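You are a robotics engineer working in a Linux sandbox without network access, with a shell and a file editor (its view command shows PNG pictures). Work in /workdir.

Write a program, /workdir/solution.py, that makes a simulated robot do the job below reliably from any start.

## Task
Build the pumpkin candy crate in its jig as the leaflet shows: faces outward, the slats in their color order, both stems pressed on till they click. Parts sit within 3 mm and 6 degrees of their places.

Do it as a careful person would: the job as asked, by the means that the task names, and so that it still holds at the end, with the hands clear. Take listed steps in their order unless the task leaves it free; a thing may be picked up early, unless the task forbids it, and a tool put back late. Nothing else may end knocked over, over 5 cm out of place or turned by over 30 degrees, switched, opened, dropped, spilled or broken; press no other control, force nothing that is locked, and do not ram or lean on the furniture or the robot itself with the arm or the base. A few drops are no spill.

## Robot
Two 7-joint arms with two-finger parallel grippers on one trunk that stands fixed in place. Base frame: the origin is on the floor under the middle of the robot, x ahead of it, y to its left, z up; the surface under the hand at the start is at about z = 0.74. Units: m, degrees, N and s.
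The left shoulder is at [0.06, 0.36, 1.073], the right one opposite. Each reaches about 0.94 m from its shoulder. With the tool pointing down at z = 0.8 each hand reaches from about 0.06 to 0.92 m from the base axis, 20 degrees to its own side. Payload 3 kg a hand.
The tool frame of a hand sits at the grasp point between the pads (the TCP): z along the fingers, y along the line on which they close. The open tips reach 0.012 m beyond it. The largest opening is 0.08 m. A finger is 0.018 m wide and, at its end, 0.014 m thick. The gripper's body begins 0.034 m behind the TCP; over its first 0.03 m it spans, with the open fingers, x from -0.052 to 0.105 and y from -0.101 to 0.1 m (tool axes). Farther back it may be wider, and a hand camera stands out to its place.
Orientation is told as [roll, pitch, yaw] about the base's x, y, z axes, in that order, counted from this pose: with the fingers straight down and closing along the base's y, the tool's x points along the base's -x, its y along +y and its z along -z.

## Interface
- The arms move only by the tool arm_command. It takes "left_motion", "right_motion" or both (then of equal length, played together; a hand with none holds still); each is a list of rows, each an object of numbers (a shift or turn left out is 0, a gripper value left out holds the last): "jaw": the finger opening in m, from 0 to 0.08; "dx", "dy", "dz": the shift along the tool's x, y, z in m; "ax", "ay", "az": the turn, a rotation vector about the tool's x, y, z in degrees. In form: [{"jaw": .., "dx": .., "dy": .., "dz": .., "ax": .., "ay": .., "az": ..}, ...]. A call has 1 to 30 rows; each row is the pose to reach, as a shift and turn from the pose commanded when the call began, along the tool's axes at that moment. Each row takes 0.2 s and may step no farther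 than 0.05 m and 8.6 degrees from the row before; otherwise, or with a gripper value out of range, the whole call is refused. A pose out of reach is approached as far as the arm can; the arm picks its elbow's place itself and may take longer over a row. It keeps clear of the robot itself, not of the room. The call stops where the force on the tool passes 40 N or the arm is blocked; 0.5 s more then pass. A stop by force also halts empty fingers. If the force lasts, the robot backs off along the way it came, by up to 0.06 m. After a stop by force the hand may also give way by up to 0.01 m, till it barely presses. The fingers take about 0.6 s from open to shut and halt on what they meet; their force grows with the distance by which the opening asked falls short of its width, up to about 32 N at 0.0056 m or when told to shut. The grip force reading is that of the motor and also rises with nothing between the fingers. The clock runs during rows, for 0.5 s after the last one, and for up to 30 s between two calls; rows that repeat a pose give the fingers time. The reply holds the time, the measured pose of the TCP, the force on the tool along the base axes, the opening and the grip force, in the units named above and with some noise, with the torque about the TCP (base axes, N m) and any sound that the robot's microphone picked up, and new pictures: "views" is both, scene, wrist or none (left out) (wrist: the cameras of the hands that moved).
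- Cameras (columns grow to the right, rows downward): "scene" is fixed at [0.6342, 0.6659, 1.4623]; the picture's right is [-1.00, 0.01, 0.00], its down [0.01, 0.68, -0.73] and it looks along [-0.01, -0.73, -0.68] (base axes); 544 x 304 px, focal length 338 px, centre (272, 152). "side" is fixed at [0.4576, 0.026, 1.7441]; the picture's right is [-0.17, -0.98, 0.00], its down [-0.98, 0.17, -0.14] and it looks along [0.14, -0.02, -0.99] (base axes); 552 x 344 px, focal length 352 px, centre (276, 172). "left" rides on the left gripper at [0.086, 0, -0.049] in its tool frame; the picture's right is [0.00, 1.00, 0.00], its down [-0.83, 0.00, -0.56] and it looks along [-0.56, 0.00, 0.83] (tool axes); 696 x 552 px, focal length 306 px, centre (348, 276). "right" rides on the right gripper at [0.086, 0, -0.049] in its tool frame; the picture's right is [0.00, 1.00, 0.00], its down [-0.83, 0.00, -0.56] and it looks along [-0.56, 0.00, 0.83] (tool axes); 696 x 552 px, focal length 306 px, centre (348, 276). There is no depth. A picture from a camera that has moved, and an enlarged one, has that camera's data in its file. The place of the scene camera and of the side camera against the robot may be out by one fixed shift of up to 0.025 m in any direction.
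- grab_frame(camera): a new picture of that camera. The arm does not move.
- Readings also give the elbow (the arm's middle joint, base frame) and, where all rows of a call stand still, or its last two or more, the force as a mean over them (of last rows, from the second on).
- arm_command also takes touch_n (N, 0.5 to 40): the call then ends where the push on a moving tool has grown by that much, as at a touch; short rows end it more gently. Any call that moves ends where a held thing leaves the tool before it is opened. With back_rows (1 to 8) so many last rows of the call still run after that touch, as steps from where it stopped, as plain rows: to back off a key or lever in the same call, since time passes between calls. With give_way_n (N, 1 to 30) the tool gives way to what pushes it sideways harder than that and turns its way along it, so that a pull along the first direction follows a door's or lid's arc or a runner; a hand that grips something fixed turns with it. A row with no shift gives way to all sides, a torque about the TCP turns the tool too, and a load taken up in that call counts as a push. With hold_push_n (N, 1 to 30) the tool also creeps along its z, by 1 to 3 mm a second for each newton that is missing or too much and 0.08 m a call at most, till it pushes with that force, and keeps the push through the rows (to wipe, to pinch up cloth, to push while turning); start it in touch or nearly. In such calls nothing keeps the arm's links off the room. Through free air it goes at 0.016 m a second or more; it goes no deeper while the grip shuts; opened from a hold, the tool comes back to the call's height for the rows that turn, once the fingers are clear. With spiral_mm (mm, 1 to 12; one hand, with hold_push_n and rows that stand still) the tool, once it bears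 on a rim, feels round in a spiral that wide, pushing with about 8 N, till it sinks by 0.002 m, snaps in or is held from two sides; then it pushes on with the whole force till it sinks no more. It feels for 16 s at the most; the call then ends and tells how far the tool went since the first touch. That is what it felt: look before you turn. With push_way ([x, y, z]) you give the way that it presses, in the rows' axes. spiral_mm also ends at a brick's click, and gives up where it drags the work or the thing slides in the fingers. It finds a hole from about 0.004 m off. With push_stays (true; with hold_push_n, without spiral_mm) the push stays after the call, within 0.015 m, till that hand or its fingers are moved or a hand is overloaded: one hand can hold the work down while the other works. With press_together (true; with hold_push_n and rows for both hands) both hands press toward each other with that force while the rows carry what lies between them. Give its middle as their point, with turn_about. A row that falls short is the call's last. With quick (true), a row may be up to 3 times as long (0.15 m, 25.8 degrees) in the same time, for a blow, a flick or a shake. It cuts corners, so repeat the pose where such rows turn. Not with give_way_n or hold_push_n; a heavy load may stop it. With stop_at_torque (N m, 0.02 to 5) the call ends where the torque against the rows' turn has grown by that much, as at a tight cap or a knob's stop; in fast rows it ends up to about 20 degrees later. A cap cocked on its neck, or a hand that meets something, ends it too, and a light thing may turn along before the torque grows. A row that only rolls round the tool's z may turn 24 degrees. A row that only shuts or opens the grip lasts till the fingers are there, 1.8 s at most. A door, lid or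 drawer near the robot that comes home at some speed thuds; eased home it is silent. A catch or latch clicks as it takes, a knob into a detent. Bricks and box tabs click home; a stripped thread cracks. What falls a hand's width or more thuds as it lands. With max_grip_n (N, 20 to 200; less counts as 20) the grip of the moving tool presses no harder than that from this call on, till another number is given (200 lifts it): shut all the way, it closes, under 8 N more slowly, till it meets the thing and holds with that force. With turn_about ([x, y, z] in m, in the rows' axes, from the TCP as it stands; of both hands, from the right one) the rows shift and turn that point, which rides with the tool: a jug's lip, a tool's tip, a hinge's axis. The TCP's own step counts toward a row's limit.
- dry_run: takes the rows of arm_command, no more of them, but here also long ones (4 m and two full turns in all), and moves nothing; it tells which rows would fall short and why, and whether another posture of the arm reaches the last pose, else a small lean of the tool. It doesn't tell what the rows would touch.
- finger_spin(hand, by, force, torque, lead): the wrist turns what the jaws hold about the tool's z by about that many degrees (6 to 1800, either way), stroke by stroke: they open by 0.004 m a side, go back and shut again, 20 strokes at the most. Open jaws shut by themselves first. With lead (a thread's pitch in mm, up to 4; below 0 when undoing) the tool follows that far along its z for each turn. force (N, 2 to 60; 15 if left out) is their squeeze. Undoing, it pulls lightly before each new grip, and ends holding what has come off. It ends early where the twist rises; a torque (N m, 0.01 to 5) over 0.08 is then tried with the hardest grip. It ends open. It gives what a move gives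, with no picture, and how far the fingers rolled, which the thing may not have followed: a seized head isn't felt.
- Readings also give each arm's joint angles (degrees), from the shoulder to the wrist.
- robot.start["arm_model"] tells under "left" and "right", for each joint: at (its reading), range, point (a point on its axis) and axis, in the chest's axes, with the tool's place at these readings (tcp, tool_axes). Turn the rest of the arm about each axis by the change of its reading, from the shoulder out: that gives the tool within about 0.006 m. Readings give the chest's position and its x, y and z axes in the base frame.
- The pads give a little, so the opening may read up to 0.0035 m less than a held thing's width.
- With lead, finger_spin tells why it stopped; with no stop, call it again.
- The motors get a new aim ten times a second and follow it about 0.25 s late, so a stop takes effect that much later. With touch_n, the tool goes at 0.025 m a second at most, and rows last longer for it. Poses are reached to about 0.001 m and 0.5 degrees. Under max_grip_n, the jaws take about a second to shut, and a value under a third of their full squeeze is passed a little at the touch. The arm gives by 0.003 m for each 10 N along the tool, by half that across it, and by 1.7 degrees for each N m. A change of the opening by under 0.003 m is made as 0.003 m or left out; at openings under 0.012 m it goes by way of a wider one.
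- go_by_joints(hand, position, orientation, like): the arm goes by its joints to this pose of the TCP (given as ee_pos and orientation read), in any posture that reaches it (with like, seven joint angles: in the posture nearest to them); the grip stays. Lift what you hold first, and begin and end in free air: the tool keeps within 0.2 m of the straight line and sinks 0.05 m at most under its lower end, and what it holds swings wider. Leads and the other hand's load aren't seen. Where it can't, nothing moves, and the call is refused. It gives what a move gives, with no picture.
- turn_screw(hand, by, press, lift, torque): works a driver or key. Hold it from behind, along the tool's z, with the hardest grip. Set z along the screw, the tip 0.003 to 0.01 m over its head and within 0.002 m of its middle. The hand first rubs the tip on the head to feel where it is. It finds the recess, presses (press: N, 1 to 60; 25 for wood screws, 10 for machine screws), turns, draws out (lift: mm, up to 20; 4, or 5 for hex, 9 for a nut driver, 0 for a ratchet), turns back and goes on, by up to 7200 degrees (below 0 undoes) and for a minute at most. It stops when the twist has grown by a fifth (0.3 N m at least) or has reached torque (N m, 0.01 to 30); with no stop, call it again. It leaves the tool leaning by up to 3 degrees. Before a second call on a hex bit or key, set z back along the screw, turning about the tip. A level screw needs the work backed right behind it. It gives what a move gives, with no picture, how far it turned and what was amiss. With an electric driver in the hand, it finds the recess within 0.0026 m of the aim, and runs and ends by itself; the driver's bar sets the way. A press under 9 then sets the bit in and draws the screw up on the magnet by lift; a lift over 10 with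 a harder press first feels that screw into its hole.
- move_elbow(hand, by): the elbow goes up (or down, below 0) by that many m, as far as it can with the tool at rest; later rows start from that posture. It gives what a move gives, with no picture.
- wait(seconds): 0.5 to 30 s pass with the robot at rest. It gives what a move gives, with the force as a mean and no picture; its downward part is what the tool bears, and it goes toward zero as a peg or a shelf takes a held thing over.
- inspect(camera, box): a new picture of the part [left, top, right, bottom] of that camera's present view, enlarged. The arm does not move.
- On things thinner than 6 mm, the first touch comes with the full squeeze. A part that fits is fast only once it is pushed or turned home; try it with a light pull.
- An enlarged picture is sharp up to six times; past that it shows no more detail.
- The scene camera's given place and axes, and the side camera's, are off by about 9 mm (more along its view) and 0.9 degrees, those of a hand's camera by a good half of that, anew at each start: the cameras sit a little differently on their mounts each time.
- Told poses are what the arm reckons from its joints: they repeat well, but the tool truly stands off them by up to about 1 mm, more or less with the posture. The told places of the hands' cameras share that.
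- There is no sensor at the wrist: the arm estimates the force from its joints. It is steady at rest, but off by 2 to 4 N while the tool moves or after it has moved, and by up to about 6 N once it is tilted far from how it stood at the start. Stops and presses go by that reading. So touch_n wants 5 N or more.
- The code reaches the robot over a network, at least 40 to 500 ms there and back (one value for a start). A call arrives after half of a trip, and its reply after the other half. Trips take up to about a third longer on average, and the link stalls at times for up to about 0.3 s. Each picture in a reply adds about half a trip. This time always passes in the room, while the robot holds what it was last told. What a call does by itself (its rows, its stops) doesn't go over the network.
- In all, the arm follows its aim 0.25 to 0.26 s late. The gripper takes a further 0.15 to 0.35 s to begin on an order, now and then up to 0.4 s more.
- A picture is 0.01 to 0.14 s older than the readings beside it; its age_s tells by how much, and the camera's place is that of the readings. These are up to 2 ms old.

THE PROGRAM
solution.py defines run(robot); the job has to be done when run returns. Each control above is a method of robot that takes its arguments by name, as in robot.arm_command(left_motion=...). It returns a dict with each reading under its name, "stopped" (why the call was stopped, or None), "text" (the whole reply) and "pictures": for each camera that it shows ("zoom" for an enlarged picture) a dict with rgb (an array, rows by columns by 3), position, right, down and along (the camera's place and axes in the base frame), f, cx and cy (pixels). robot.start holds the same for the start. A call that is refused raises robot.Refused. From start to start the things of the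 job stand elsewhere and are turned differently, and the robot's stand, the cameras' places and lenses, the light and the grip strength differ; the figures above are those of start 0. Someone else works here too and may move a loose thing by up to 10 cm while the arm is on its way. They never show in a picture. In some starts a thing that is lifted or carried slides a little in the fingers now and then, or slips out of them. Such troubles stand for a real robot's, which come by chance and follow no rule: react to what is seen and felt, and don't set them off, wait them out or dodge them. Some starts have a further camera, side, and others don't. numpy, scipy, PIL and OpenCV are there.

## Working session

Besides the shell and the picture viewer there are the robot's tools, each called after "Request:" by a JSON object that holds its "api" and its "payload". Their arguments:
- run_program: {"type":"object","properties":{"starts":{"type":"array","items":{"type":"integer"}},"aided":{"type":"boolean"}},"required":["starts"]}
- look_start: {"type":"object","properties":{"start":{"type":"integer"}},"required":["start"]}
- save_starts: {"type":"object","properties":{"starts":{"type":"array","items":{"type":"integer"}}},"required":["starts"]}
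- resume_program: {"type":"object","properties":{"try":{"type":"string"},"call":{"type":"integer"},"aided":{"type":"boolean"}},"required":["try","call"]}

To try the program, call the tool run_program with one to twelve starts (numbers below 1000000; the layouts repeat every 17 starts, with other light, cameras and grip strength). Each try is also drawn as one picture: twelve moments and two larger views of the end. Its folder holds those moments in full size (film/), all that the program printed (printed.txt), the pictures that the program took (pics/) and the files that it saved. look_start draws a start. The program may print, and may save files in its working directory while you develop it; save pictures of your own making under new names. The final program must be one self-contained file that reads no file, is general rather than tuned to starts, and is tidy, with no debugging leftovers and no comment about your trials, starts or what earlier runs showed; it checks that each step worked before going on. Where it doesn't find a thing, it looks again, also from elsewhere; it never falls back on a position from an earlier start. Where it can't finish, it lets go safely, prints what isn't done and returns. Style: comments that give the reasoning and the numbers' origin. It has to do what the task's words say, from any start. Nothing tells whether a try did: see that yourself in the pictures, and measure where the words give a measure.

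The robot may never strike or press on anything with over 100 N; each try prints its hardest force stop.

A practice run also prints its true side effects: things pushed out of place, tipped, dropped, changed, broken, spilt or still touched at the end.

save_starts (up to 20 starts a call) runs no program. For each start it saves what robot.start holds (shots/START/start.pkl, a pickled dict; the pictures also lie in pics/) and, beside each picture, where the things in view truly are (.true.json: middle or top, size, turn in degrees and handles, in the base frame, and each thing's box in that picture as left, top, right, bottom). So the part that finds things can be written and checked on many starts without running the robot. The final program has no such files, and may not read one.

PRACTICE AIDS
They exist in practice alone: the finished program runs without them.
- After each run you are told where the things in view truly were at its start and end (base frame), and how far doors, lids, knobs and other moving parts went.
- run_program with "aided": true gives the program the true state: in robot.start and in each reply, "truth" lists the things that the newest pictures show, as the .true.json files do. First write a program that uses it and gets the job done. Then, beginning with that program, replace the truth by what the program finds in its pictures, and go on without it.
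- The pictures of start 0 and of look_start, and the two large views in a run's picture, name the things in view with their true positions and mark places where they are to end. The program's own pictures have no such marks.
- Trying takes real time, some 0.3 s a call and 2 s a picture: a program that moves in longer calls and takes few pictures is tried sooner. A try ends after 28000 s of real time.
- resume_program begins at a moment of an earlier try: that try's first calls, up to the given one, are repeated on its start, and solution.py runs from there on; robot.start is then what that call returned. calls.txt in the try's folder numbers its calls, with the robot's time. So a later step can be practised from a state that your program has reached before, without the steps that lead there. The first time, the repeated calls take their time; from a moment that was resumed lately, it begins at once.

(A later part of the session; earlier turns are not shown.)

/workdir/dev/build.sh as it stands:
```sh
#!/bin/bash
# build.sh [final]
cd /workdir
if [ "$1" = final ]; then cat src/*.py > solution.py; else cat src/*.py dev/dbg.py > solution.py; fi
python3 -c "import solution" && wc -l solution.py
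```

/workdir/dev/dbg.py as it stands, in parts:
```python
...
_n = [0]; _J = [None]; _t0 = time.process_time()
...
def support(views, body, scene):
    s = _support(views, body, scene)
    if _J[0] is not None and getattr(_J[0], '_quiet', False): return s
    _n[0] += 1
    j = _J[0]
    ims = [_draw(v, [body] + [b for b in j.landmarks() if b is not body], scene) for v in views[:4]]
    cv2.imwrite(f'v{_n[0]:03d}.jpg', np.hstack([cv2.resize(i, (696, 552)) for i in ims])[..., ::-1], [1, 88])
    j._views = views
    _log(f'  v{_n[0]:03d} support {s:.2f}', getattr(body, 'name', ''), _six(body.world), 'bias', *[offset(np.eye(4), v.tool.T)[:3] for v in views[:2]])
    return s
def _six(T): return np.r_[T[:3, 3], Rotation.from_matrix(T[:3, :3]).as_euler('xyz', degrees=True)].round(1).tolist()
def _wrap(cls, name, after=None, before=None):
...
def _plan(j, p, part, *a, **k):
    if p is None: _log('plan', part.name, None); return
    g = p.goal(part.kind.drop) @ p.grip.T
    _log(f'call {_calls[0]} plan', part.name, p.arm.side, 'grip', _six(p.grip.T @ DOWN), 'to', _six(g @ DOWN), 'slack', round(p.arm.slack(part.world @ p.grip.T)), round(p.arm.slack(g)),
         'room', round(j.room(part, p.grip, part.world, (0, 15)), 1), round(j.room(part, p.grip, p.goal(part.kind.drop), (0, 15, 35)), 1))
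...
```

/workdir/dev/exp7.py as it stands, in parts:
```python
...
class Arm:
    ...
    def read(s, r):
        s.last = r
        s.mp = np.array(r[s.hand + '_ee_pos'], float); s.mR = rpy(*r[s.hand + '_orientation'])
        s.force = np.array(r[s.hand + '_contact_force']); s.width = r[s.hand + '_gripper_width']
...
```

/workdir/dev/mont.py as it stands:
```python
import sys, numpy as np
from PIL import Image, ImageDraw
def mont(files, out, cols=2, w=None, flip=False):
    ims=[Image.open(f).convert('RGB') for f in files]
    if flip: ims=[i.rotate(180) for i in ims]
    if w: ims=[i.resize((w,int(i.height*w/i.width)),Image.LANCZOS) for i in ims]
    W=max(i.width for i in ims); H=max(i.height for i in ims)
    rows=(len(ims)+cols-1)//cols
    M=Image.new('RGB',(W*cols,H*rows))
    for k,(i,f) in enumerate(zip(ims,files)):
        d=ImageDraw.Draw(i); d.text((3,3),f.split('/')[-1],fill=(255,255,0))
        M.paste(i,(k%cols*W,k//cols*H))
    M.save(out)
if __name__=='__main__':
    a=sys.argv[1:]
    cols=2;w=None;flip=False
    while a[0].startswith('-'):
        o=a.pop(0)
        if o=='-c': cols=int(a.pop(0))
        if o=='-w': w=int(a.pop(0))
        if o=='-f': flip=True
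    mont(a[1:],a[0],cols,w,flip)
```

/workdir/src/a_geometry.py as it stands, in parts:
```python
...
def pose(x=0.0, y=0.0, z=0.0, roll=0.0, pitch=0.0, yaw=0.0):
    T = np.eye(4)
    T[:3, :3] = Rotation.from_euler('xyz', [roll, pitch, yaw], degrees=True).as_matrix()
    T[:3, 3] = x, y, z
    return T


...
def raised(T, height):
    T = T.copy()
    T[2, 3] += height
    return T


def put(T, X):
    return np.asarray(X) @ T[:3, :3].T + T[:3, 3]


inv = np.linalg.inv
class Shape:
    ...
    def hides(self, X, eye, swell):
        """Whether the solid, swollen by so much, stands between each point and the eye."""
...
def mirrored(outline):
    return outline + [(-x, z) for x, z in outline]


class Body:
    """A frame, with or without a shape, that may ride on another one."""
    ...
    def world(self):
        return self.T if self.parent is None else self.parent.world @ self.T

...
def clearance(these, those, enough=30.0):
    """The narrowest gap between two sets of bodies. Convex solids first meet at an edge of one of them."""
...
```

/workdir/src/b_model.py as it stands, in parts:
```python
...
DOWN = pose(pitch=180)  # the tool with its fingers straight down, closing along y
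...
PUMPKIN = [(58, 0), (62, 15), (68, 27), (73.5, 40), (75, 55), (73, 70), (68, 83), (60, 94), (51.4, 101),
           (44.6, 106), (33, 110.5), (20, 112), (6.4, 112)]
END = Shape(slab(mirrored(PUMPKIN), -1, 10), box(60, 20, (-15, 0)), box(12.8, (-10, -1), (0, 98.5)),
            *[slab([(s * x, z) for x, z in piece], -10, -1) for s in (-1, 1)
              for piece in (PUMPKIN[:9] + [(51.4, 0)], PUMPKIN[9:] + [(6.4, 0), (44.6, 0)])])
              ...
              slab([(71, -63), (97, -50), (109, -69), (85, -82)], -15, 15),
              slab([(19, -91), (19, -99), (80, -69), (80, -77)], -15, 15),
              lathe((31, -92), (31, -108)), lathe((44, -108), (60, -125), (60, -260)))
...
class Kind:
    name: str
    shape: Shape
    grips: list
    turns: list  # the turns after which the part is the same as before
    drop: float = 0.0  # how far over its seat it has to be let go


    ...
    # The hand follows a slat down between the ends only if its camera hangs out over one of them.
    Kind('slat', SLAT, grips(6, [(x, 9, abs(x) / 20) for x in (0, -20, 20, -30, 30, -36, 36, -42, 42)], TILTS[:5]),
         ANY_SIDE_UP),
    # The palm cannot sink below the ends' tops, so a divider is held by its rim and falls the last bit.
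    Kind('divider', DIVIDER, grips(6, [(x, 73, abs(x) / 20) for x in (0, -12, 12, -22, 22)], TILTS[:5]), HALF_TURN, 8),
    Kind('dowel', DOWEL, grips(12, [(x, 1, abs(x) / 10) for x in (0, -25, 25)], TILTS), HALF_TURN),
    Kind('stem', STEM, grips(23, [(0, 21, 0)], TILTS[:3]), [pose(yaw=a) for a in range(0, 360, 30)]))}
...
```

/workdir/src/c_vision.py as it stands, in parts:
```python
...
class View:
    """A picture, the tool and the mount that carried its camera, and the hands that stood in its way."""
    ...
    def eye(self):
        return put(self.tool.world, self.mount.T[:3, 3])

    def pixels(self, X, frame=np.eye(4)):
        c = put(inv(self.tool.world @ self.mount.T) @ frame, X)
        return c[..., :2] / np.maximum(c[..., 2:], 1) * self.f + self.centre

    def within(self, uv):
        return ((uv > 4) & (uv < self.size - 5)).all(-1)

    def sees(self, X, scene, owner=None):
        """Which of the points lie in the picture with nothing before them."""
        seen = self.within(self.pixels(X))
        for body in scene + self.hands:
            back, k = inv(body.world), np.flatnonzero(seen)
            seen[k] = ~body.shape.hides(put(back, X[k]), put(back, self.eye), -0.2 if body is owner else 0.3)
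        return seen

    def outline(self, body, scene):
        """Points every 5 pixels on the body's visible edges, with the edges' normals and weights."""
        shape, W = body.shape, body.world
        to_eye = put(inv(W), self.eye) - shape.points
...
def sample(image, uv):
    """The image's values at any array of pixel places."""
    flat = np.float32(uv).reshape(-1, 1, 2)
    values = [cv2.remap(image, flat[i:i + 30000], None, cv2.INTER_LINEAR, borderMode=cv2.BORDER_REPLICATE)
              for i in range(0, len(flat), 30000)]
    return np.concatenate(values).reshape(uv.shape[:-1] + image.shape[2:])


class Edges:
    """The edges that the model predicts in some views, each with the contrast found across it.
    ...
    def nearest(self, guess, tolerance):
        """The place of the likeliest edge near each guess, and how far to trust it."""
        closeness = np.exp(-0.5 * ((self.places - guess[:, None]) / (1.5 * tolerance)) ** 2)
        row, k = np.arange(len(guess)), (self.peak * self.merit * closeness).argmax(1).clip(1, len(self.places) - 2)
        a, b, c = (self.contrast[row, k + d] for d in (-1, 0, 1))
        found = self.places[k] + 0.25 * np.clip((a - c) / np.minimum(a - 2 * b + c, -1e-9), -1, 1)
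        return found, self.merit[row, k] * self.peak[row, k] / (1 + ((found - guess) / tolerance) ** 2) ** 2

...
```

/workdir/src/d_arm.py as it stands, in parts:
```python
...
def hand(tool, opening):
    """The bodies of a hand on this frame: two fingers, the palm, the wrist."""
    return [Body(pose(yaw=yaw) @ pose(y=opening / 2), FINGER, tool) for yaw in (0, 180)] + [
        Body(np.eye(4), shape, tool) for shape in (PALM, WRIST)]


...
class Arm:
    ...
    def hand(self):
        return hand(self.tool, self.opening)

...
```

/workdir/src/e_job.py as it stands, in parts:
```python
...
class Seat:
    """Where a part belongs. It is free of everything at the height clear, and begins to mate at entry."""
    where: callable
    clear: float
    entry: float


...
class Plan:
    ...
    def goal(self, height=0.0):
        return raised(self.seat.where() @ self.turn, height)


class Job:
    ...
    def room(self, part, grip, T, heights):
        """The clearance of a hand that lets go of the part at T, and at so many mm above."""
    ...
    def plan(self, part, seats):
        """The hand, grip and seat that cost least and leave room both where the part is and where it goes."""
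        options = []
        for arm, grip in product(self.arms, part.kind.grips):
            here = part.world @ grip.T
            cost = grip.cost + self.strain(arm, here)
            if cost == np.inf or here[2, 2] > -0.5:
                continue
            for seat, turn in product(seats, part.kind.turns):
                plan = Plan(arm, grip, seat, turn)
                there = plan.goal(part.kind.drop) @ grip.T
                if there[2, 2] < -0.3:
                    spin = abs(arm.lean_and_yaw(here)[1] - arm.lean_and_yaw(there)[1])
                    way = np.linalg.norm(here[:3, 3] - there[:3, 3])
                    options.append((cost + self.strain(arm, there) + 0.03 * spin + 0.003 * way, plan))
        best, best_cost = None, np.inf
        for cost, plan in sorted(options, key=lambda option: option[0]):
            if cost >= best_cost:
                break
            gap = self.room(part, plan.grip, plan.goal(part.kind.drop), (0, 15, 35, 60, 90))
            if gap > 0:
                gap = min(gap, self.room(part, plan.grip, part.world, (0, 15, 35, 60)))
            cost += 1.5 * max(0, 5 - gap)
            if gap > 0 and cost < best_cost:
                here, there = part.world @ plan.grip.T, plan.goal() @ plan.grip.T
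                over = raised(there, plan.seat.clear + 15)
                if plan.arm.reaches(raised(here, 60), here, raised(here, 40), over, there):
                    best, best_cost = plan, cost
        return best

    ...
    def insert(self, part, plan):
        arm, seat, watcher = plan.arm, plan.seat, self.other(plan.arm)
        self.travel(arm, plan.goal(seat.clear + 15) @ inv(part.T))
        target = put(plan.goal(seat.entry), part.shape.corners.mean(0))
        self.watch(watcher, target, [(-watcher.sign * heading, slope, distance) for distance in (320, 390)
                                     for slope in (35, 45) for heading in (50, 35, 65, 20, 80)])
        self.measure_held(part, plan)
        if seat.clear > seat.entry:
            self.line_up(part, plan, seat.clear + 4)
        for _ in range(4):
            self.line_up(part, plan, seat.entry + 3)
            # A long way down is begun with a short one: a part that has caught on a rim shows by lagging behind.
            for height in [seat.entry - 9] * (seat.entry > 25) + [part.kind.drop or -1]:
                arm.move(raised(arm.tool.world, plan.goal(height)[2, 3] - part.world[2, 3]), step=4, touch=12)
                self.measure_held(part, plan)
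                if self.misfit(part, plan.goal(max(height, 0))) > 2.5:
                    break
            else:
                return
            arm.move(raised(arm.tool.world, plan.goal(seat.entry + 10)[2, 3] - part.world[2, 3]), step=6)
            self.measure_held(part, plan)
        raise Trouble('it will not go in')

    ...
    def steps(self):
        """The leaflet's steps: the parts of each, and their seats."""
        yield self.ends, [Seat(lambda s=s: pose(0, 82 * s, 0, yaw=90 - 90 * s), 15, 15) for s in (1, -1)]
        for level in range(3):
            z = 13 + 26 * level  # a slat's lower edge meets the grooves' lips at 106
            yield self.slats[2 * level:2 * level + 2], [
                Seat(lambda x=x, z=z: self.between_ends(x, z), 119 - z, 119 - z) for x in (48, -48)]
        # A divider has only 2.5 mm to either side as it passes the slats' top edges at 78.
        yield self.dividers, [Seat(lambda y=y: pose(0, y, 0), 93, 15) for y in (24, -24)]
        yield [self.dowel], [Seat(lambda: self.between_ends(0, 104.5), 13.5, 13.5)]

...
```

View /tmp/a.png

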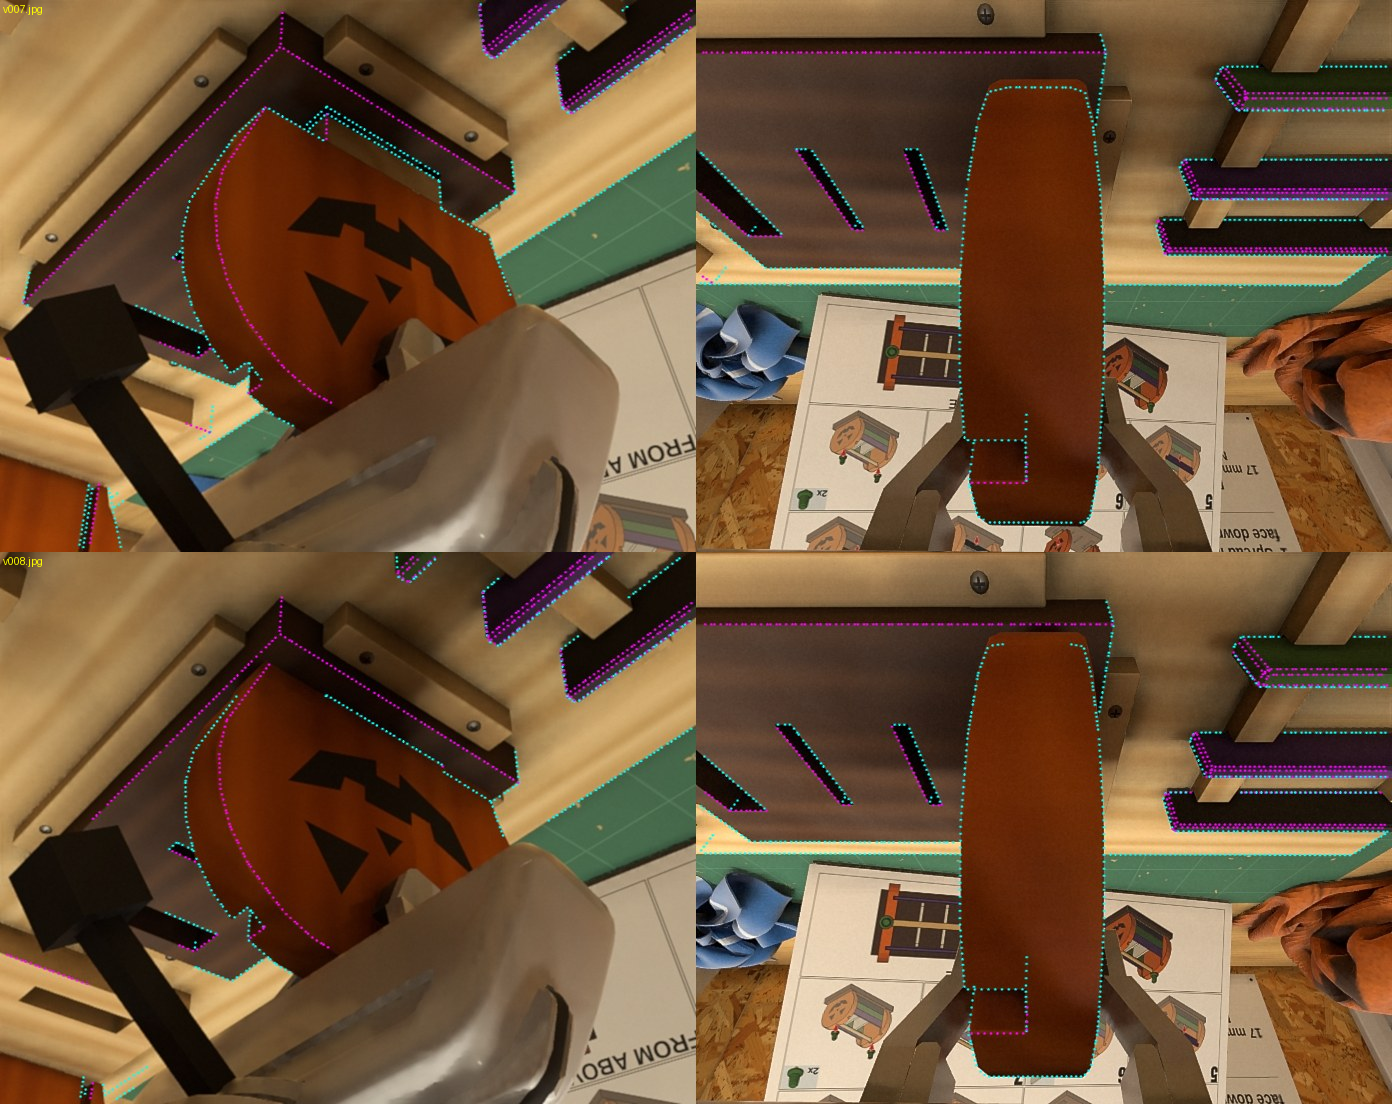

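```bash
cd /workdir; python3 - <<'E'
s=open('src/c_vision.py').read()
s=s.replace('''        seen = self.within(self.pixels(X))
        for body in scene + self.hands:
            back, k = inv(body.world), np.flatnonzero(seen)
            seen[k] = ~body.shape.hides(put(back, X[k]), put(back, self.eye), -0.2 if body is owner else 0.3)
        return seen
''','''        seen = self.within(self.pixels(X))
        # An edge that rests on another body still shows: it is tested from 3 mm nearer the eye.
        nearer = X + 3 * (self.eye - X) / np.linalg.norm(self.eye - X, axis=1, keepdims=True)
        for body in scene + self.hands:
            back, k = inv(body.world), np.flatnonzero(seen)
            tested, swell = (X, -0.2) if body is owner else (nearer, 0.3)
            seen[k] = ~body.shape.hides(put(back, tested[k]), put(back, self.eye), swell)
        return seen
''')
open('src/c_vision.py','w').write(s)
s=open('dev/dbg.py').read()
s=s.replace("    j._views = views\n","""    _dump(f'v{_n[0]:03d}.pkl', views, body, scene)
""")
s=s.replace("def _six(T)","""def _name(b): return next(k for k, v in globals().items() if v is b.shape)
def _dump(path, views, body, scene):
    pickle.dump(dict(views=[dict(jpg=cv2.imencode('.jpg', v.rgb, [1, 97])[1], f=v.f, c=v.centre + .5, tool=v.tool.world, mount=v.mount.T, hands=[(_name(b), b.world) for b in v.hands]) for v in views],
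                     scene=[(_name(b), b.world) for b in scene], body=scene.index(body) if body in scene else None), open(path, 'wb'))
def _six(T)""")
open('dev/dbg.py','w').write(s)
E
cat > dev/off.py <<'E'
import sys,glob,pickle,time
exec(''.join(open(f).read() for f in sorted(glob.glob('/workdir/src/*.py'))))
np.set_printoptions(precision=2, suppress=True, linewidth=200)
def six(T): return np.r_[T[:3, 3], Rotation.from_matrix(T[:3, :3]).as_euler('xyz', degrees=True)].round(1).tolist()
def load(path):
    d=pickle.load(open(path,'rb')); B=lambda l:[Body(T,globals()[n]) for n,T in l]
    scene=B(d['scene'])
    views=[View(dict(rgb=cv2.imdecode(v['jpg'],1),f=v['f'],cx=v['c'][0],cy=v['c'][1]),Body(v['tool']),Body(v['mount']),B(v['hands'])) for v in d['views']]
    return views,scene[d['body']] if d['body'] is not None else None,scene
def draw(view, bodies, scene, k=1):
    im = cv2.resize(view.rgb,None,fx=k,fy=k,interpolation=cv2.INTER_CUBIC)
    for b in bodies:
        X, uv, n, w = view.outline(b, scene)
        for (u, v), q in zip((uv+.5)*k-.5, w):
            cv2.circle(im, (int(u * 16), int(v * 16)), 10, (0, 255, 255) if q == 1 else (255, 0, 255), -1, cv2.LINE_AA, 4)
    return im
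def rect(view,T,xr,yr,ppm=4,grid=10,gain=1.0):
    a=np.arange(xr[0]*ppm,xr[1]*ppm)/ppm; b=np.arange(yr[1]*ppm,yr[0]*ppm,-1)/ppm
    X=np.stack(np.broadcast_arrays(a[None,:],b[:,None],0.),-1)
    im=np.clip(sample(view.rgb.astype(np.float32),view.pixels(X,T))*gain,0,255).astype(np.uint8).copy()
    for g in range(-400,400,grid):
        u=int((g-xr[0])*ppm); v=int((yr[1]-g)*ppm)
        if 0<=u<im.shape[1]: im[::4,u]=(0,255,255); cv2.putText(im,str(g),(u+2,10),0,.35,(255,255,0))
        if 0<=v<im.shape[0]: im[v,::4]=(0,255,255); cv2.putText(im,str(g),(1,v-2),0,.35,(255,255,0))
    return im
def save(im,p='/tmp/a.png'): cv2.imwrite(p,im[...,::-1])
class Fake:
    def __init__(s,n=0): s.start=pickle.load(open(f'/workdir/shots/{n}/start.pkl','rb'))
    def dry_run(s,**k): return {}
def fakejob(y0=10):
    j=Job(Fake()); j.stand.T=pose(-1,-y0); return j
E
cat > /tmp/p.py <<'E'
exec(open('dev/off.py').read())
j=fakejob(); j.ends[0].T=pose(0,82); j.ends[1].T=pose(0,-82,yaw=180)
st=list(j.steps()); part=j.slats[5]; seat=st[1][1][0]
for g in part.kind.grips:
    if g.T[0,3]>=30:
        p=Plan(j.left,g,seat,pose()); T=p.goal()
        gh=Body(T@g.T); H=hand(gh,20)
        print(six(g.T@DOWN),[round(min(clearance([Body(raised(h.world,z),h.shape)],j.scene(part)) for z in (0,15,35,60)),1) for h in H],round(j.room(part,g,part.world,(0,15)),1))
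E
python3 /tmp/p.py
```

```text
[30.0, 0.0, 9.0, 0.0, -0.0, 0.0] [np.float64(10.0), np.float64(10.0), np.float64(23.0), np.float64(-10.0)] 7.7
[30.0, 0.0, 9.0, 0.0, -0.0, 180.0] [np.float64(10.0), np.float64(10.0), np.float64(23.0), np.float64(-5.1)] 7.7
[30.0, 0.0, 9.0, 0.0, -10.0, 0.0] [np.float64(8.0), np.float64(7.8), np.float64(25.4), np.float64(-11.2)] 5.5
[30.0, 0.0, 9.0, 0.0, 10.0, 180.0] [np.float64(7.8), np.float64(8.0), np.float64(25.4), np.float64(-4.5)] 5.5
[30.0, 0.0, 9.0, 0.0, 10.0, 0.0] [np.float64(8.6), np.float64(7.6), np.float64(6.7), np.float64(-12.6)] 8
[30.0, 0.0, 9.0, 0.0, -10.0, 180.0] [np.float64(7.6), np.float64(8.6), np.float64(6.7), np.float64(-5.2)] 8
[30.0, 0.0, 9.0, 0.0, -20.0, 0.0] [np.float64(6.3), np.float64(6.3), 30.0, np.float64(-10.0)] 4.4
[30.0, 0.0, 9.0, 0.0, 20.0, 180.0] [np.float64(6.3), np.float64(6.3), 30.0, np.float64(-4.8)] 4.4
[30.0, 0.0, 9.0, 0.0, 20.0, 0.0] [np.float64(7.6), np.float64(6.4), np.float64(-9.1), np.float64(-13.4)] 7.3
[30.0, 0.0, 9.0, 0.0, -20.0, 180.0] [np.float64(6.4), np.float64(7.6), np.float64(-9.1), np.float64(-7.6)] 7.3
[36.0, 0.0, 9.0, 0.0, -0.0, 0.0] [np.float64(10.0), np.float64(10.0), np.float64(17.0), np.float64(-12.6)] 1.9
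[36.0, 0.0, 9.0, 0.0, -0.0, 180.0] [np.float64(10.0), np.float64(10.0), np.float64(17.0), np.float64(-5.4)] 1.9
[36.0, 0.0, 9.0, 0.0, -10.0, 0.0] [np.float64(7.8), np.float64(7.9), np.float64(20.2), np.float64(-7.5)] 1.5
[36.0, 0.0, 9.0, 0.0, 10.0, 180.0] [np.float64(7.9), np.float64(7.8), np.float64(20.2), np.float64(-3.6)] 1.5
[36.0, 0.0, 9.0, 0.0, 10.0, 0.0] [np.float64(8.6), np.float64(7.5), np.float64(0.8), np.float64(-12.6)] 3.3
[36.0, 0.0, 9.0, 0.0, -10.0, 180.0] [np.float64(7.5), np.float64(8.6), np.float64(0.8), np.float64(-5.5)] 3.3
[36.0, 0.0, 9.0, 0.0, -20.0, 0.0] [np.float64(6.9), np.float64(6.4), 30.0, np.float64(-11.3)] 2.6
[36.0, 0.0, 9.0, 0.0, 20.0, 180.0] [np.float64(6.4), np.float64(6.9), 30.0, np.float64(-4.6)] 2.6
[36.0, 0.0, 9.0, 0.0, 20.0, 0.0] [np.float64(7.6), np.float64(6.4), np.float64(-13.7), np.float64(-15.3)] 4.2
[36.0, 0.0, 9.0, 0.0, -20.0, 180.0] [np.float64(6.4), np.float64(7.6), np.float64(-13.7), np.float64(-7.9)] 4.2
[42.0, 0.0, 9.0, 0.0, -0.0, 0.0] [np.float64(10.0), np.float64(10.0), np.float64(11.0), np.float64(-13.0)] 0.0
[42.0, 0.0, 9.0, 0.0, -0.0, 180.0] [np.float64(10.0), np.float64(10.0), np.float64(11.0), np.float64(-5.2)] -0.0
[42.0, 0.0, 9.0, 0.0, -10.0, 0.0] [np.float64(8.6), np.float64(7.7), np.float64(15.0), np.float64(-11.4)] 0.6
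[42.0, 0.0, 9.0, 0.0, 10.0, 180.0] [np.float64(7.7), np.float64(8.6), np.float64(15.0), np.float64(-2.6)] 0.6
[42.0, 0.0, 9.0, 0.0, 10.0, 0.0] [np.float64(8.6), np.float64(7.5), np.float64(-5.1), np.float64(-11.7)] -1.4
[42.0, 0.0, 9.0, 0.0, -10.0, 180.0] [np.float64(7.5), np.float64(8.6), np.float64(-5.1), np.float64(-4.7)] -1.4
[42.0, 0.0, 9.0, 0.0, -20.0, 0.0] [np.float64(7.6), np.float64(6.5), np.float64(18.9), np.float64(-8.1)] 1.0
[42.0, 0.0, 9.0, 0.0, 20.0, 180.0] [np.float64(6.5), np.float64(7.6), np.float64(18.9), np.float64(-4.5)] 1.0
[42.0, 0.0, 9.0, 0.0, 20.0, 0.0] [np.float64(6.6), np.float64(6.5), np.float64(-18.3), np.float64(-12.7)] -0.3
[42.0, 0.0, 9.0, 0.0, -20.0, 180.0] [np.float64(6.5), np.float64(6.6), np.float64(-18.3), np.float64(-7.9)] -0.3
```

```bash
cd /workdir; sed -i 's/slab(\[(19, -91), (19, -99), (80, -69), (80, -77)\], -15, 15)/slab([(19, -93), (19, -101), (80, -69), (80, -77)], -6, 6)/; s/\[(x, 9, abs(x) \/ 20) for x in (0, -20, 20, -30, 30, -36, 36, -42, 42)\]/[(x, z, abs(x) \/ 20 + z - 9) for x in (0, -20, 20, -30, 30, -38, 38) for z in (9, 12)]/' src/b_model.py; sed -i 's/if g.T\[0,3\]>=30:/if g.T[0,3]>=30 and g.T[0,0]>0:/; s/round(min(clear/round(float(min(clear/; s/(0,15,35,60)),1)/(0,15,35,60))),1)/' /tmp/p.py; python3 /tmp/p.py
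```

```text
[30.0, 0.0, 9.0, 0.0, -0.0, 180.0] [10.0, 10.0, 23.0, -5.4] 7.7
[30.0, 0.0, 9.0, 0.0, 10.0, 180.0] [7.8, 8.0, 25.4, -3.0] 5.5
[30.0, 0.0, 9.0, 0.0, -10.0, 180.0] [7.6, 8.6, 6.7, -5.5] 8
[30.0, 0.0, 9.0, 0.0, 20.0, 180.0] [6.3, 6.3, 30.0, -4.8] 4.4
[30.0, 0.0, 9.0, 0.0, -20.0, 180.0] [6.4, 7.6, -9.1, -7.6] 7.3
[30.0, 0.0, 12.0, 0.0, -0.0, 180.0] [13.0, 13.0, 23.0, -3.6] 7.8
[30.0, 0.0, 12.0, 0.0, 10.0, 180.0] [10.4, 11.0, 25.4, -3.0] 5.7
[30.0, 0.0, 12.0, 0.0, -10.0, 180.0] [10.4, 11.6, 7.3, -5.5] 8
[30.0, 0.0, 12.0, 0.0, 20.0, 180.0] [9.1, 8.8, 30.0, -3.2] 6.3
[30.0, 0.0, 12.0, 0.0, -20.0, 180.0] [9.0, 10.6, -9.2, -5.7] 8
[38.0, 0.0, 9.0, 0.0, -0.0, 180.0] [10.0, 10.0, 15.0, -3.7] 0.0
[38.0, 0.0, 9.0, 0.0, 10.0, 180.0] [7.6, 7.8, 18.5, -0.4] 1.4
[38.0, 0.0, 9.0, 0.0, -10.0, 180.0] [7.8, 8.6, -1.1, -4.9] 1.7
[38.0, 0.0, 9.0, 0.0, 20.0, 180.0] [6.2, 7.6, 22.0, -5.0] 2.3
[38.0, 0.0, 9.0, 0.0, -20.0, 180.0] [6.1, 7.6, -14.9, -7.6] 2.6
[38.0, 0.0, 12.0, 0.0, -0.0, 180.0] [13.0, 13.0, 15.0, -1.4] 3.0
[38.0, 0.0, 12.0, 0.0, 10.0, 180.0] [10.5, 10.4, 18.5, 2.3] 3.8
[38.0, 0.0, 12.0, 0.0, -10.0, 180.0] [10.3, 11.6, -0.6, -3.1] 2.2
[38.0, 0.0, 12.0, 0.0, 20.0, 180.0] [9.0, 9.9, 21.9, -2.6] 4.2
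[38.0, 0.0, 12.0, 0.0, -20.0, 180.0] [8.9, 10.0, -15.2, -5.6] 3.7
```

```bash
cd /workdir; python3 - <<'E'
s=open('src/b_model.py').read()
s=s.replace("    drop: float = 0.0  # how far over its seat it has to be let go\n","").replace("HALF_TURN, 8)","HALF_TURN)")
s=s.replace("    # The palm cannot sink below the ends' tops, so a divider is held by its rim and falls the last bit.\n","    # The palm cannot sink below the ends' tops, so a divider is held by its rim.\n")
s=s.replace("(0, -20, 20, -30, 30, -38, 38)","(0, -20, 20, -32, 32, -40, 40)")
open('src/b_model.py','w').write(s)
s=open('src/e_job.py').read()
s=s.replace('''    """Where a part belongs. It is free of everything at the height clear, and begins to mate at entry."""
    where: callable
    clear: float
    entry: float
''','''    """Where a part belongs, and three heights above that."""
    where: callable
    clear: float  # from here up it is free of everything
    entry: float  # here it begins to mate
    drop: float = 0.0  # the hand has no room to follow it below this
''').replace("part.kind.drop or -1","seat.drop or -1").replace("there = plan.goal(part.kind.drop)","there = plan.goal(seat.drop)").replace("plan.goal(part.kind.drop)","plan.goal(plan.seat.drop)")
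s=s.replace("119 - z, 119 - z)","119 - z, 119 - z, 4 * (level == 0))").replace("93, 15) for","93, 15, 8) for")
open('src/e_job.py','w').write(s)
s=open('dev/dbg.py').read()
s=s.replace("part.kind.drop","p.seat.drop")
open('dev/dbg.py','w').write(s)
E
dev/build.sh
```

```text
976 solution.py
```

Request:
{"api": "run_program", "payload": {"starts": [0]}}

```text
start 0: the program ran to its end; ended at 181 s after 113 calls; force stops 0; side effects: none; picture: runs/010_start0/film.png
truly, at the start (base frame, m): pumpkin end middle [0.766, -0.18, 0.815], turned 90.0 degrees; crate divider middle [0.606, -0.18, 0.794], turned -90.0 degrees; pumpkin end middle [0.766, -0.265, 0.815], turned -90.0 degrees; crate divider middle [0.606, -0.265, 0.794], turned -90.0 degrees; black crate slat middle [0.66, 0.245, 0.765], turned -90.0 degrees; black crate slat middle [0.786, 0.245, 0.765], turned -90.0 degrees; green crate slat middle [0.576, 0.245, 0.765], turned -90.0 degrees; green crate slat middle [0.702, 0.245, 0.765], turned -90.0 degrees; purple crate slat middle [0.618, 0.245, 0.765], turned -90.0 degrees; purple crate slat middle [0.744, 0.245, 0.765], turned -90.0 degrees; dowel handle middle [0.595, 0.01, 0.765], turned -90.0 degrees; pumpkin stem middle [0.596, 0.132, 0.772], turned -90.0 degrees; pumpkin stem middle [0.631, -0.102, 0.76], turned 105.0 degrees; folded orange t-shirt middle [0.706, 0.496, 0.771], turned -89.0 degrees; folded orange t-shirt middle [0.716, 0.5, 0.75], turned -91.0 degrees; crate assembly board middle [0.701, 0.01, 0.753], turned -90.0 degrees
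truly, at the end (base frame, m): pumpkin end middle [0.751, 0.093, 0.817], turned 90.0 degrees; crate divider middle [0.606, -0.18, 0.794], turned -90.0 degrees; pumpkin end middle [0.75, -0.071, 0.817], turned -90.0 degrees; crate divider middle [0.606, -0.265, 0.794], turned -90.0 degrees; black crate slat middle [0.66, 0.245, 0.765], turned -90.0 degrees; black crate slat middle [0.703, 0.012, 0.782], turned -90.0 degrees; green crate slat middle [0.576, 0.245, 0.765], turned -90.0 degrees; green crate slat middle [0.702, 0.245, 0.765], turned -90.0 degrees; purple crate slat middle [0.618, 0.245, 0.765], turned -90.0 degrees; purple crate slat middle [0.744, 0.245, 0.765], turned -90.0 degrees; dowel handle middle [0.595, 0.01, 0.765], turned -90.0 degrees; pumpkin stem middle [0.596, 0.132, 0.772], turned -90.0 degrees; pumpkin stem middle [0.631, -0.102, 0.76], turned 105.0 degrees; crate floor middle [0.751, 0.011, 0.759], turned -90.0 degrees; crate assembly board middle [0.701, 0.01, 0.753], turned -90.0 degrees; crate leaflet middle [1.021, 0.074, 0.873], turned -102.0 degrees
placed 2 calls 113 cpu 24 | [   24] call 113 TROUBLE it does not sit right | Not finished: it does not sit right
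```

```bash
cd /workdir; tail -n +6 runs/010_start0/log.txt | grep -v "^.......   v0.* end " | cut -c1-200; ls runs/010_start0/v*.jpg | tail -3;  python3 dev/mont.py -c 1 -w 1392 /tmp/a.png runs/010_start0/v019.jpg $(ls runs/010_start0/v*.jpg | tail -1)
```

```text
[    9] slats [35, -91, -49, -175, -7, -133]
[    9] call 32 plan end right grip [0.0, 0.0, 89.0, 0.0, -20.0, 0.0] to [0.0, 82.0, 89.0, 0.0, -20.0, 0.0] slack 140 35 room 3.8 3.8
[   10]     off seat [ 1.42 -0.34 31.15  0.   -0.16 -0.44] in hand [ 0.06 -0.76 -0.01  0.47 -0.11  0.2 ] w 20.0 F [ 1.14 -1.04 -1.75]
[   11]     off seat [-0.35  0.12 18.05 -0.05 -0.    0.1 ] in hand [ 0.1  -0.72  0.13  0.48  0.03  0.16] w 20.0 F [ 2.25 -0.35 -0.21]
[   12]     off seat [-0.27 -0.33 -0.87 -0.24  0.63 -0.08] in hand [ 0.22 -0.7   0.82  0.37  0.51  0.17] w 20.0 F [ 1.46 -2.05  1.37]
The end is in place.
[   13] call 55 plan end right grip [0.0, 0.0, 89.0, 0.0, -0.0, 180.0] to [0.0, -82.0, 89.0, 0.0, -0.0, -0.0] slack 94 58 room 8 8
[   14]     off seat [ 2.12 -1.4  29.48 -0.52 -0.46 -0.4 ] in hand [-0.31 -0.51  0.1   0.43 -0.45  0.  ] w 20.0 F [ 1.64 -1.06 -0.07]
[   15]     off seat [-0.41 -0.3  17.95 -0.05 -0.07 -0.02] in hand [-0.31 -0.52  0.07  0.4  -0.52  0.03] w 20.0 F [ 1.69 -0.55 -0.75]
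[   15]     off seat [ 0.02 -0.16 -0.21 -0.26 -0.07 -0.04] in hand [-0.22 -0.39  0.23  0.26 -0.43 -0.1 ] w 20.0 F [ 1.34 -1.52  0.11]
The end is in place.
[   17] call 79 plan black slat left grip [40.0, 0.0, 12.0, 0.0, 10.0, 180.0] to [-48.0, 40.2, 29.0, 0.0, 10.0, -90.2] slack 67 73 room 3.4 5.5
[   17]   v015 support 0.63 black slat [34.8, 234.9, -4.1, -0.3, 0.1, 90.0] bias [ 0.25 -0.29 -0.09]
[   18]   v016 support 0.48 black slat [-47.4, -0.6, 132.6, -0.3, -3.4, 89.8] bias [ 0.15  0.62 -0.31] [ 0.23 -0.96 -0.47]
[   18]     off seat [  0.71  -0.73 119.55   3.35  -0.33  -0.26] in hand [-2.26 -0.64  0.03 -0.45  3.57 -0.03] w 5.2 F [-0.59 -0.17  0.09]
[   19]   v017 support 0.48 black slat [-47.7, -0.2, 122.7, 0.1, 0.1, 90.2] bias [ 0.3   0.71 -0.15] [-0.2  -1.01 -0.84]
[   19]     off seat [  0.32  -0.41 109.66  -0.08   0.05   0.25] in hand [-2.82 -0.64 -0.19 -0.48  3.56 -0.04] w 5.2 F [ 0.2  -0.38 -0.67]
[   20]   v018 support 0.48 black slat [-47.6, -0.1, 121.5, 0.0, 0.1, 90.2] bias [ 0.6   0.69 -0.25] [-0.32 -0.97 -1.06]
[   20]     off seat [  0.3   -0.4  108.52  -0.1    0.03   0.26] in hand [-2.81 -0.66 -0.3  -0.53  3.55 -0.04] w 5.2 F [ 2.07 -0.96 -1.13]
[   21]   v019 support 0.48 black slat [-47.9, 1.0, 122.1, 0.1, -0.4, 89.7] bias [0.46 0.93 0.01] [-0.6  -1.04 -0.97]
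[   21]     off seat [ -0.06   0.64 109.06   0.44   0.06  -0.22] in hand [-2.73 -0.68 -0.4  -0.52  3.58 -0.07] w 5.2 F [ 0.69 -1.56 -0.61]
[   22]   v020 support 0.49 black slat [-48.0, -0.1, 122.5, 0.0, 0.1, 89.7] bias [0.57 0.81 0.03] [-0.64 -0.93 -1.04]
[   22]     off seat [ -0.07  -0.38 109.48  -0.1    0.05  -0.25] in hand [-2.75 -0.68 -0.44 -0.54  3.52 -0.05] w 5.2 F [ 1.    0.   -0.67]
[   23]   v021 support 0.49 black slat [-48.0, -0.4, 109.8, 0.3, 0.3, 89.7] bias [ 0.28  1.03 -0.06] [-0.4  -0.91 -0.89]
[   23]     off seat [-0.1  -0.58 96.8  -0.32  0.32 -0.15] in hand [-2.68 -0.65 -0.64 -0.29  3.3  -0.01] w 5.2 F [ 0.71 -0.06 -0.57]
[   24]   v022 support 0.49 black slat [-48.2, -1.0, 17.0, -0.1, 0.2, 89.5] bias [-0.15  0.47  0.23] [-0.09 -0.24 -1.22]
[   24]     off seat [-0.76 -1.44  4.   -0.24 -0.14 -0.27] in hand [-2.65 -0.75 -0.82 -0.4   3.51  0.03] w 5.2 F [0.97 1.03 0.07]
[   24]   v023 support 0.42 black slat [-49.0, 0.9, 14.2, 3.2, -0.8, 89.9] bias [-0.03  0.78  0.31] [-0.76 -0.23 -0.93]
[   24] call 113 TROUBLE it does not sit right
Not finished: it does not sit right
runs/010_start0/v021.jpg
runs/010_start0/v022.jpg
runs/010_start0/v023.jpg
```

View /tmp/a.png

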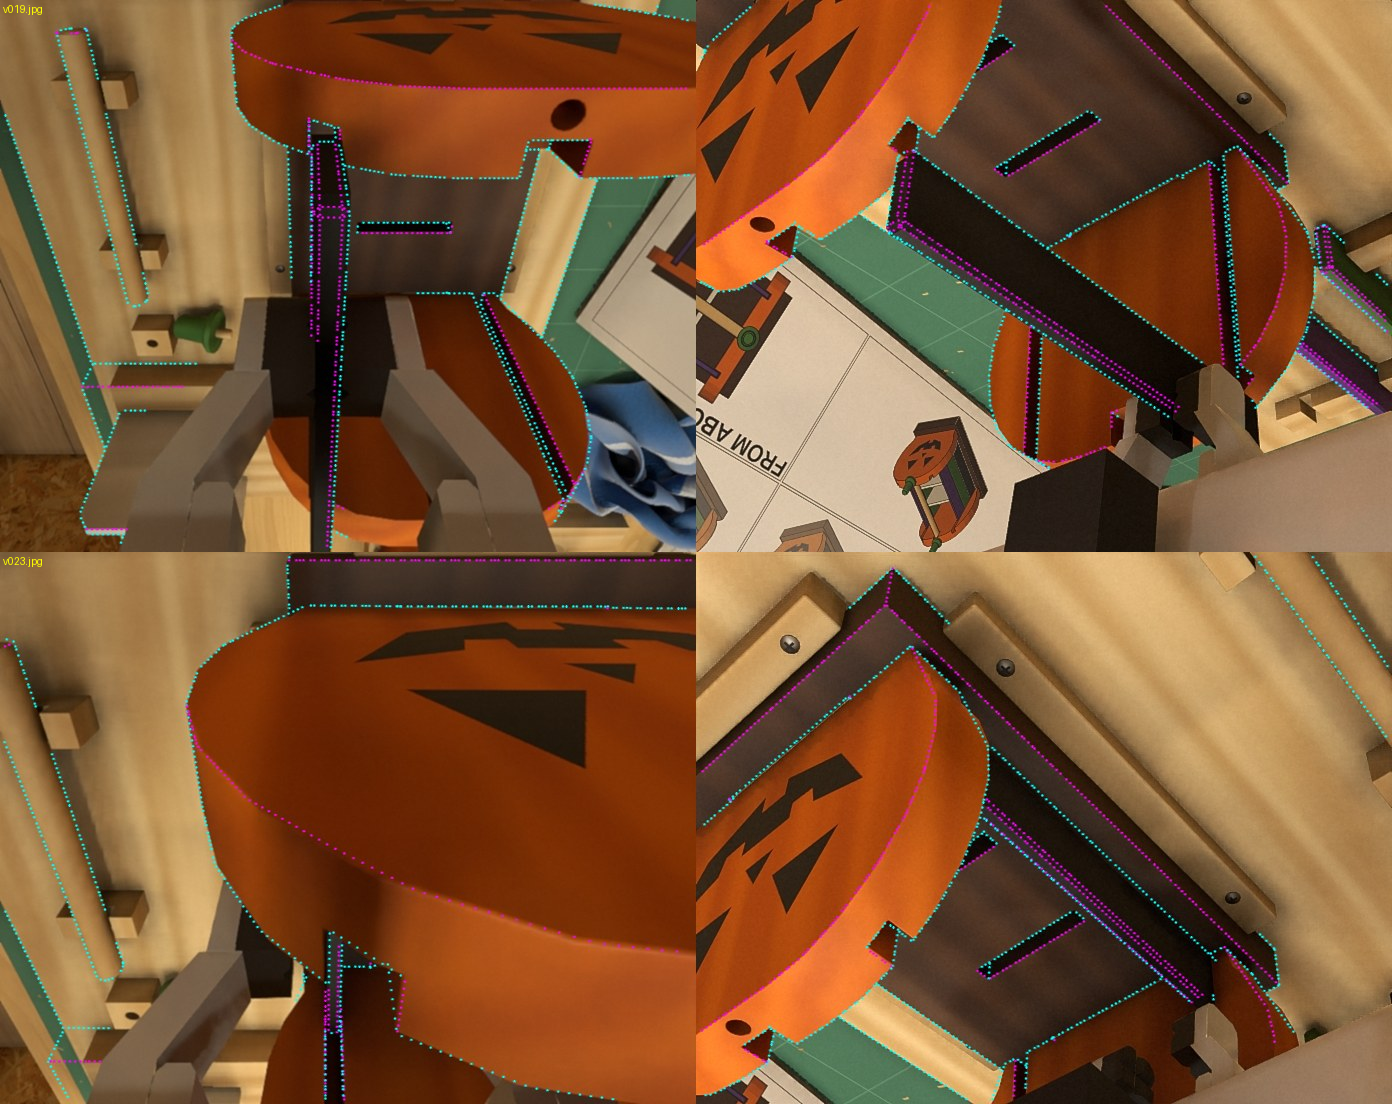

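```bash
cd /workdir; cat > /tmp/p.py <<'E'
exec(open('dev/off.py').read())
V,b,S=load('runs/010_start0/v019.pkl')
ends=[s for s in S if s.shape is END]
V2,_,S2=load('runs/010_start0/v006.pkl'); e2=[s for s in S2 if s.shape is END][0]
def ov(v,e,y,gain):
    im=rect(v,e.world@pose(y=y,roll=90),(-85,85),(-20,120),4,gain=gain)
    for x,z in mirrored(PUMPKIN): cv2.circle(im,(int((x+85)*4),int((120-z)*4)),2,(255,255,255),-1)
    return im
a=ov(V[1],ends[0],-10,1.5); b_=ov(V2[0],e2,10,1.5)
c=rect(V[0],ends[0].world@pose(z=112),(-28,28),(-16,16),12,grid=5,gain=1.2)
d=cv2.resize(np.clip(V[0].rgb[100:228,270:442]*2.5,0,255).astype(np.uint8),None,fx=4,fy=3,interpolation=cv2.INTER_CUBIC)
save(np.vstack([np.hstack([a,b_]),np.hstack([c,d])]))
E
python3 /tmp/p.py
```

```text
(no output)
```

View /tmp/a.png

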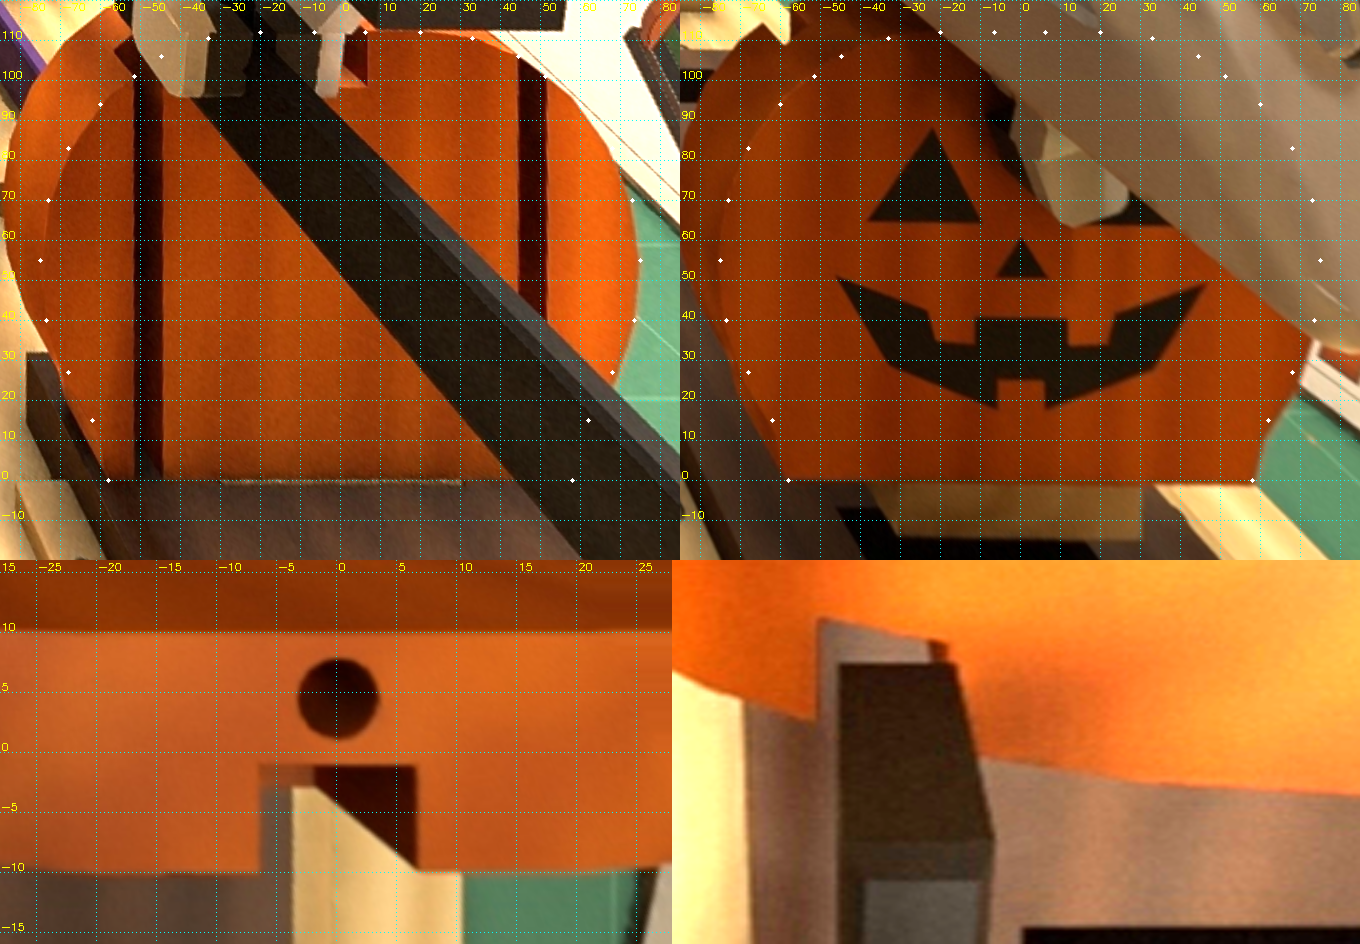

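```bash
cd /workdir; cat > /tmp/p.py <<'E'
exec(open('dev/off.py').read())
pts=[]
for n in range(5,23):
    V,b,S=load(f'runs/010_start0/v{n:03d}.pkl')
    for v in V:
        for e in [s for s in S if s.shape is END]:
            X,uv,nn,w=v.outline(e,S)
            if len(X)<30: continue
            E=Edges([(v,e)],S,0); f,t=E.nearest(np.zeros(len(X)),2.5)
            rad=np.c_[X[:,0],0*X[:,0],X[:,2]-50]; rad/=np.linalg.norm(rad,axis=1,keepdims=True)
            k=((v.pixels(X+rad,e.world)-uv)*nn).sum(1)
            P=np.array(PUMPKIN+[(0,112)]); ang=np.arctan2(P[:,1]-50,P[:,0])
            Q=np.vstack([np.linspace(a,b,40) for a,b in zip(P[:-1],P[1:])])
            d=np.linalg.norm(np.c_[abs(X[:,0]),X[:,2]][:,None]-Q,axis=2).min(1)
            ok=(d<.4)&(abs(k)>1.2)&(t>.3)&(w==1)
            Y=X+rad*(f/k)[:,None]
            pts.append(np.c_[abs(Y[:,0]),Y[:,2]][ok])
pts=np.vstack(pts); a=np.degrees(np.arctan2(pts[:,1]-50,pts[:,0])); r=np.hypot(pts[:,0],pts[:,1]-50)
im=np.full((960,680,3),255,np.uint8)
for x,z in pts: cv2.circle(im,(int(x*8),int((116-z)*8)),1,(0,0,255),-1)
cv2.polylines(im,[np.int32([(x*8,(116-z)*8) for x,z in PUMPKIN])],False,(255,0,0))
for g in range(0,120,10): im[(116-g)*8,::4]=0; im[::4,min(g*8,679)]=0
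save(im)
for c in range(-40,91,4):
    k=abs(a-c)<1.5
    if k.sum()>5: R=np.median(r[k]); print((round(R*np.cos(np.radians(c)),1).item(),round(50+R*np.sin(np.radians(c)),1).item()),end=' ')
E
python3 /tmp/p.py
```

```text
(58.7, 0.8) (70.1, 29.9) (71.8, 34.7) (73.5, 39.7) (73.8, 44.8) (74.4, 50.0) (74.6, 55.2) (74.1, 60.4) (73.4, 65.6) (72.6, 70.8) (70.5, 75.7) (68.4, 80.5) (66.0, 85.1) (62.9, 89.3) (59.8, 93.4) (56.2, 97.2) (52.1, 100.3) (48.3, 103.6) (44.0, 106.3) (39.2, 108.0) (34.6, 110.0) (29.6, 110.6) (24.8, 111.4) (20.2, 112.0) (15.5, 112.1) (10.9, 112.0) (6.5, 112.2) (2.2, 112.1) 
```

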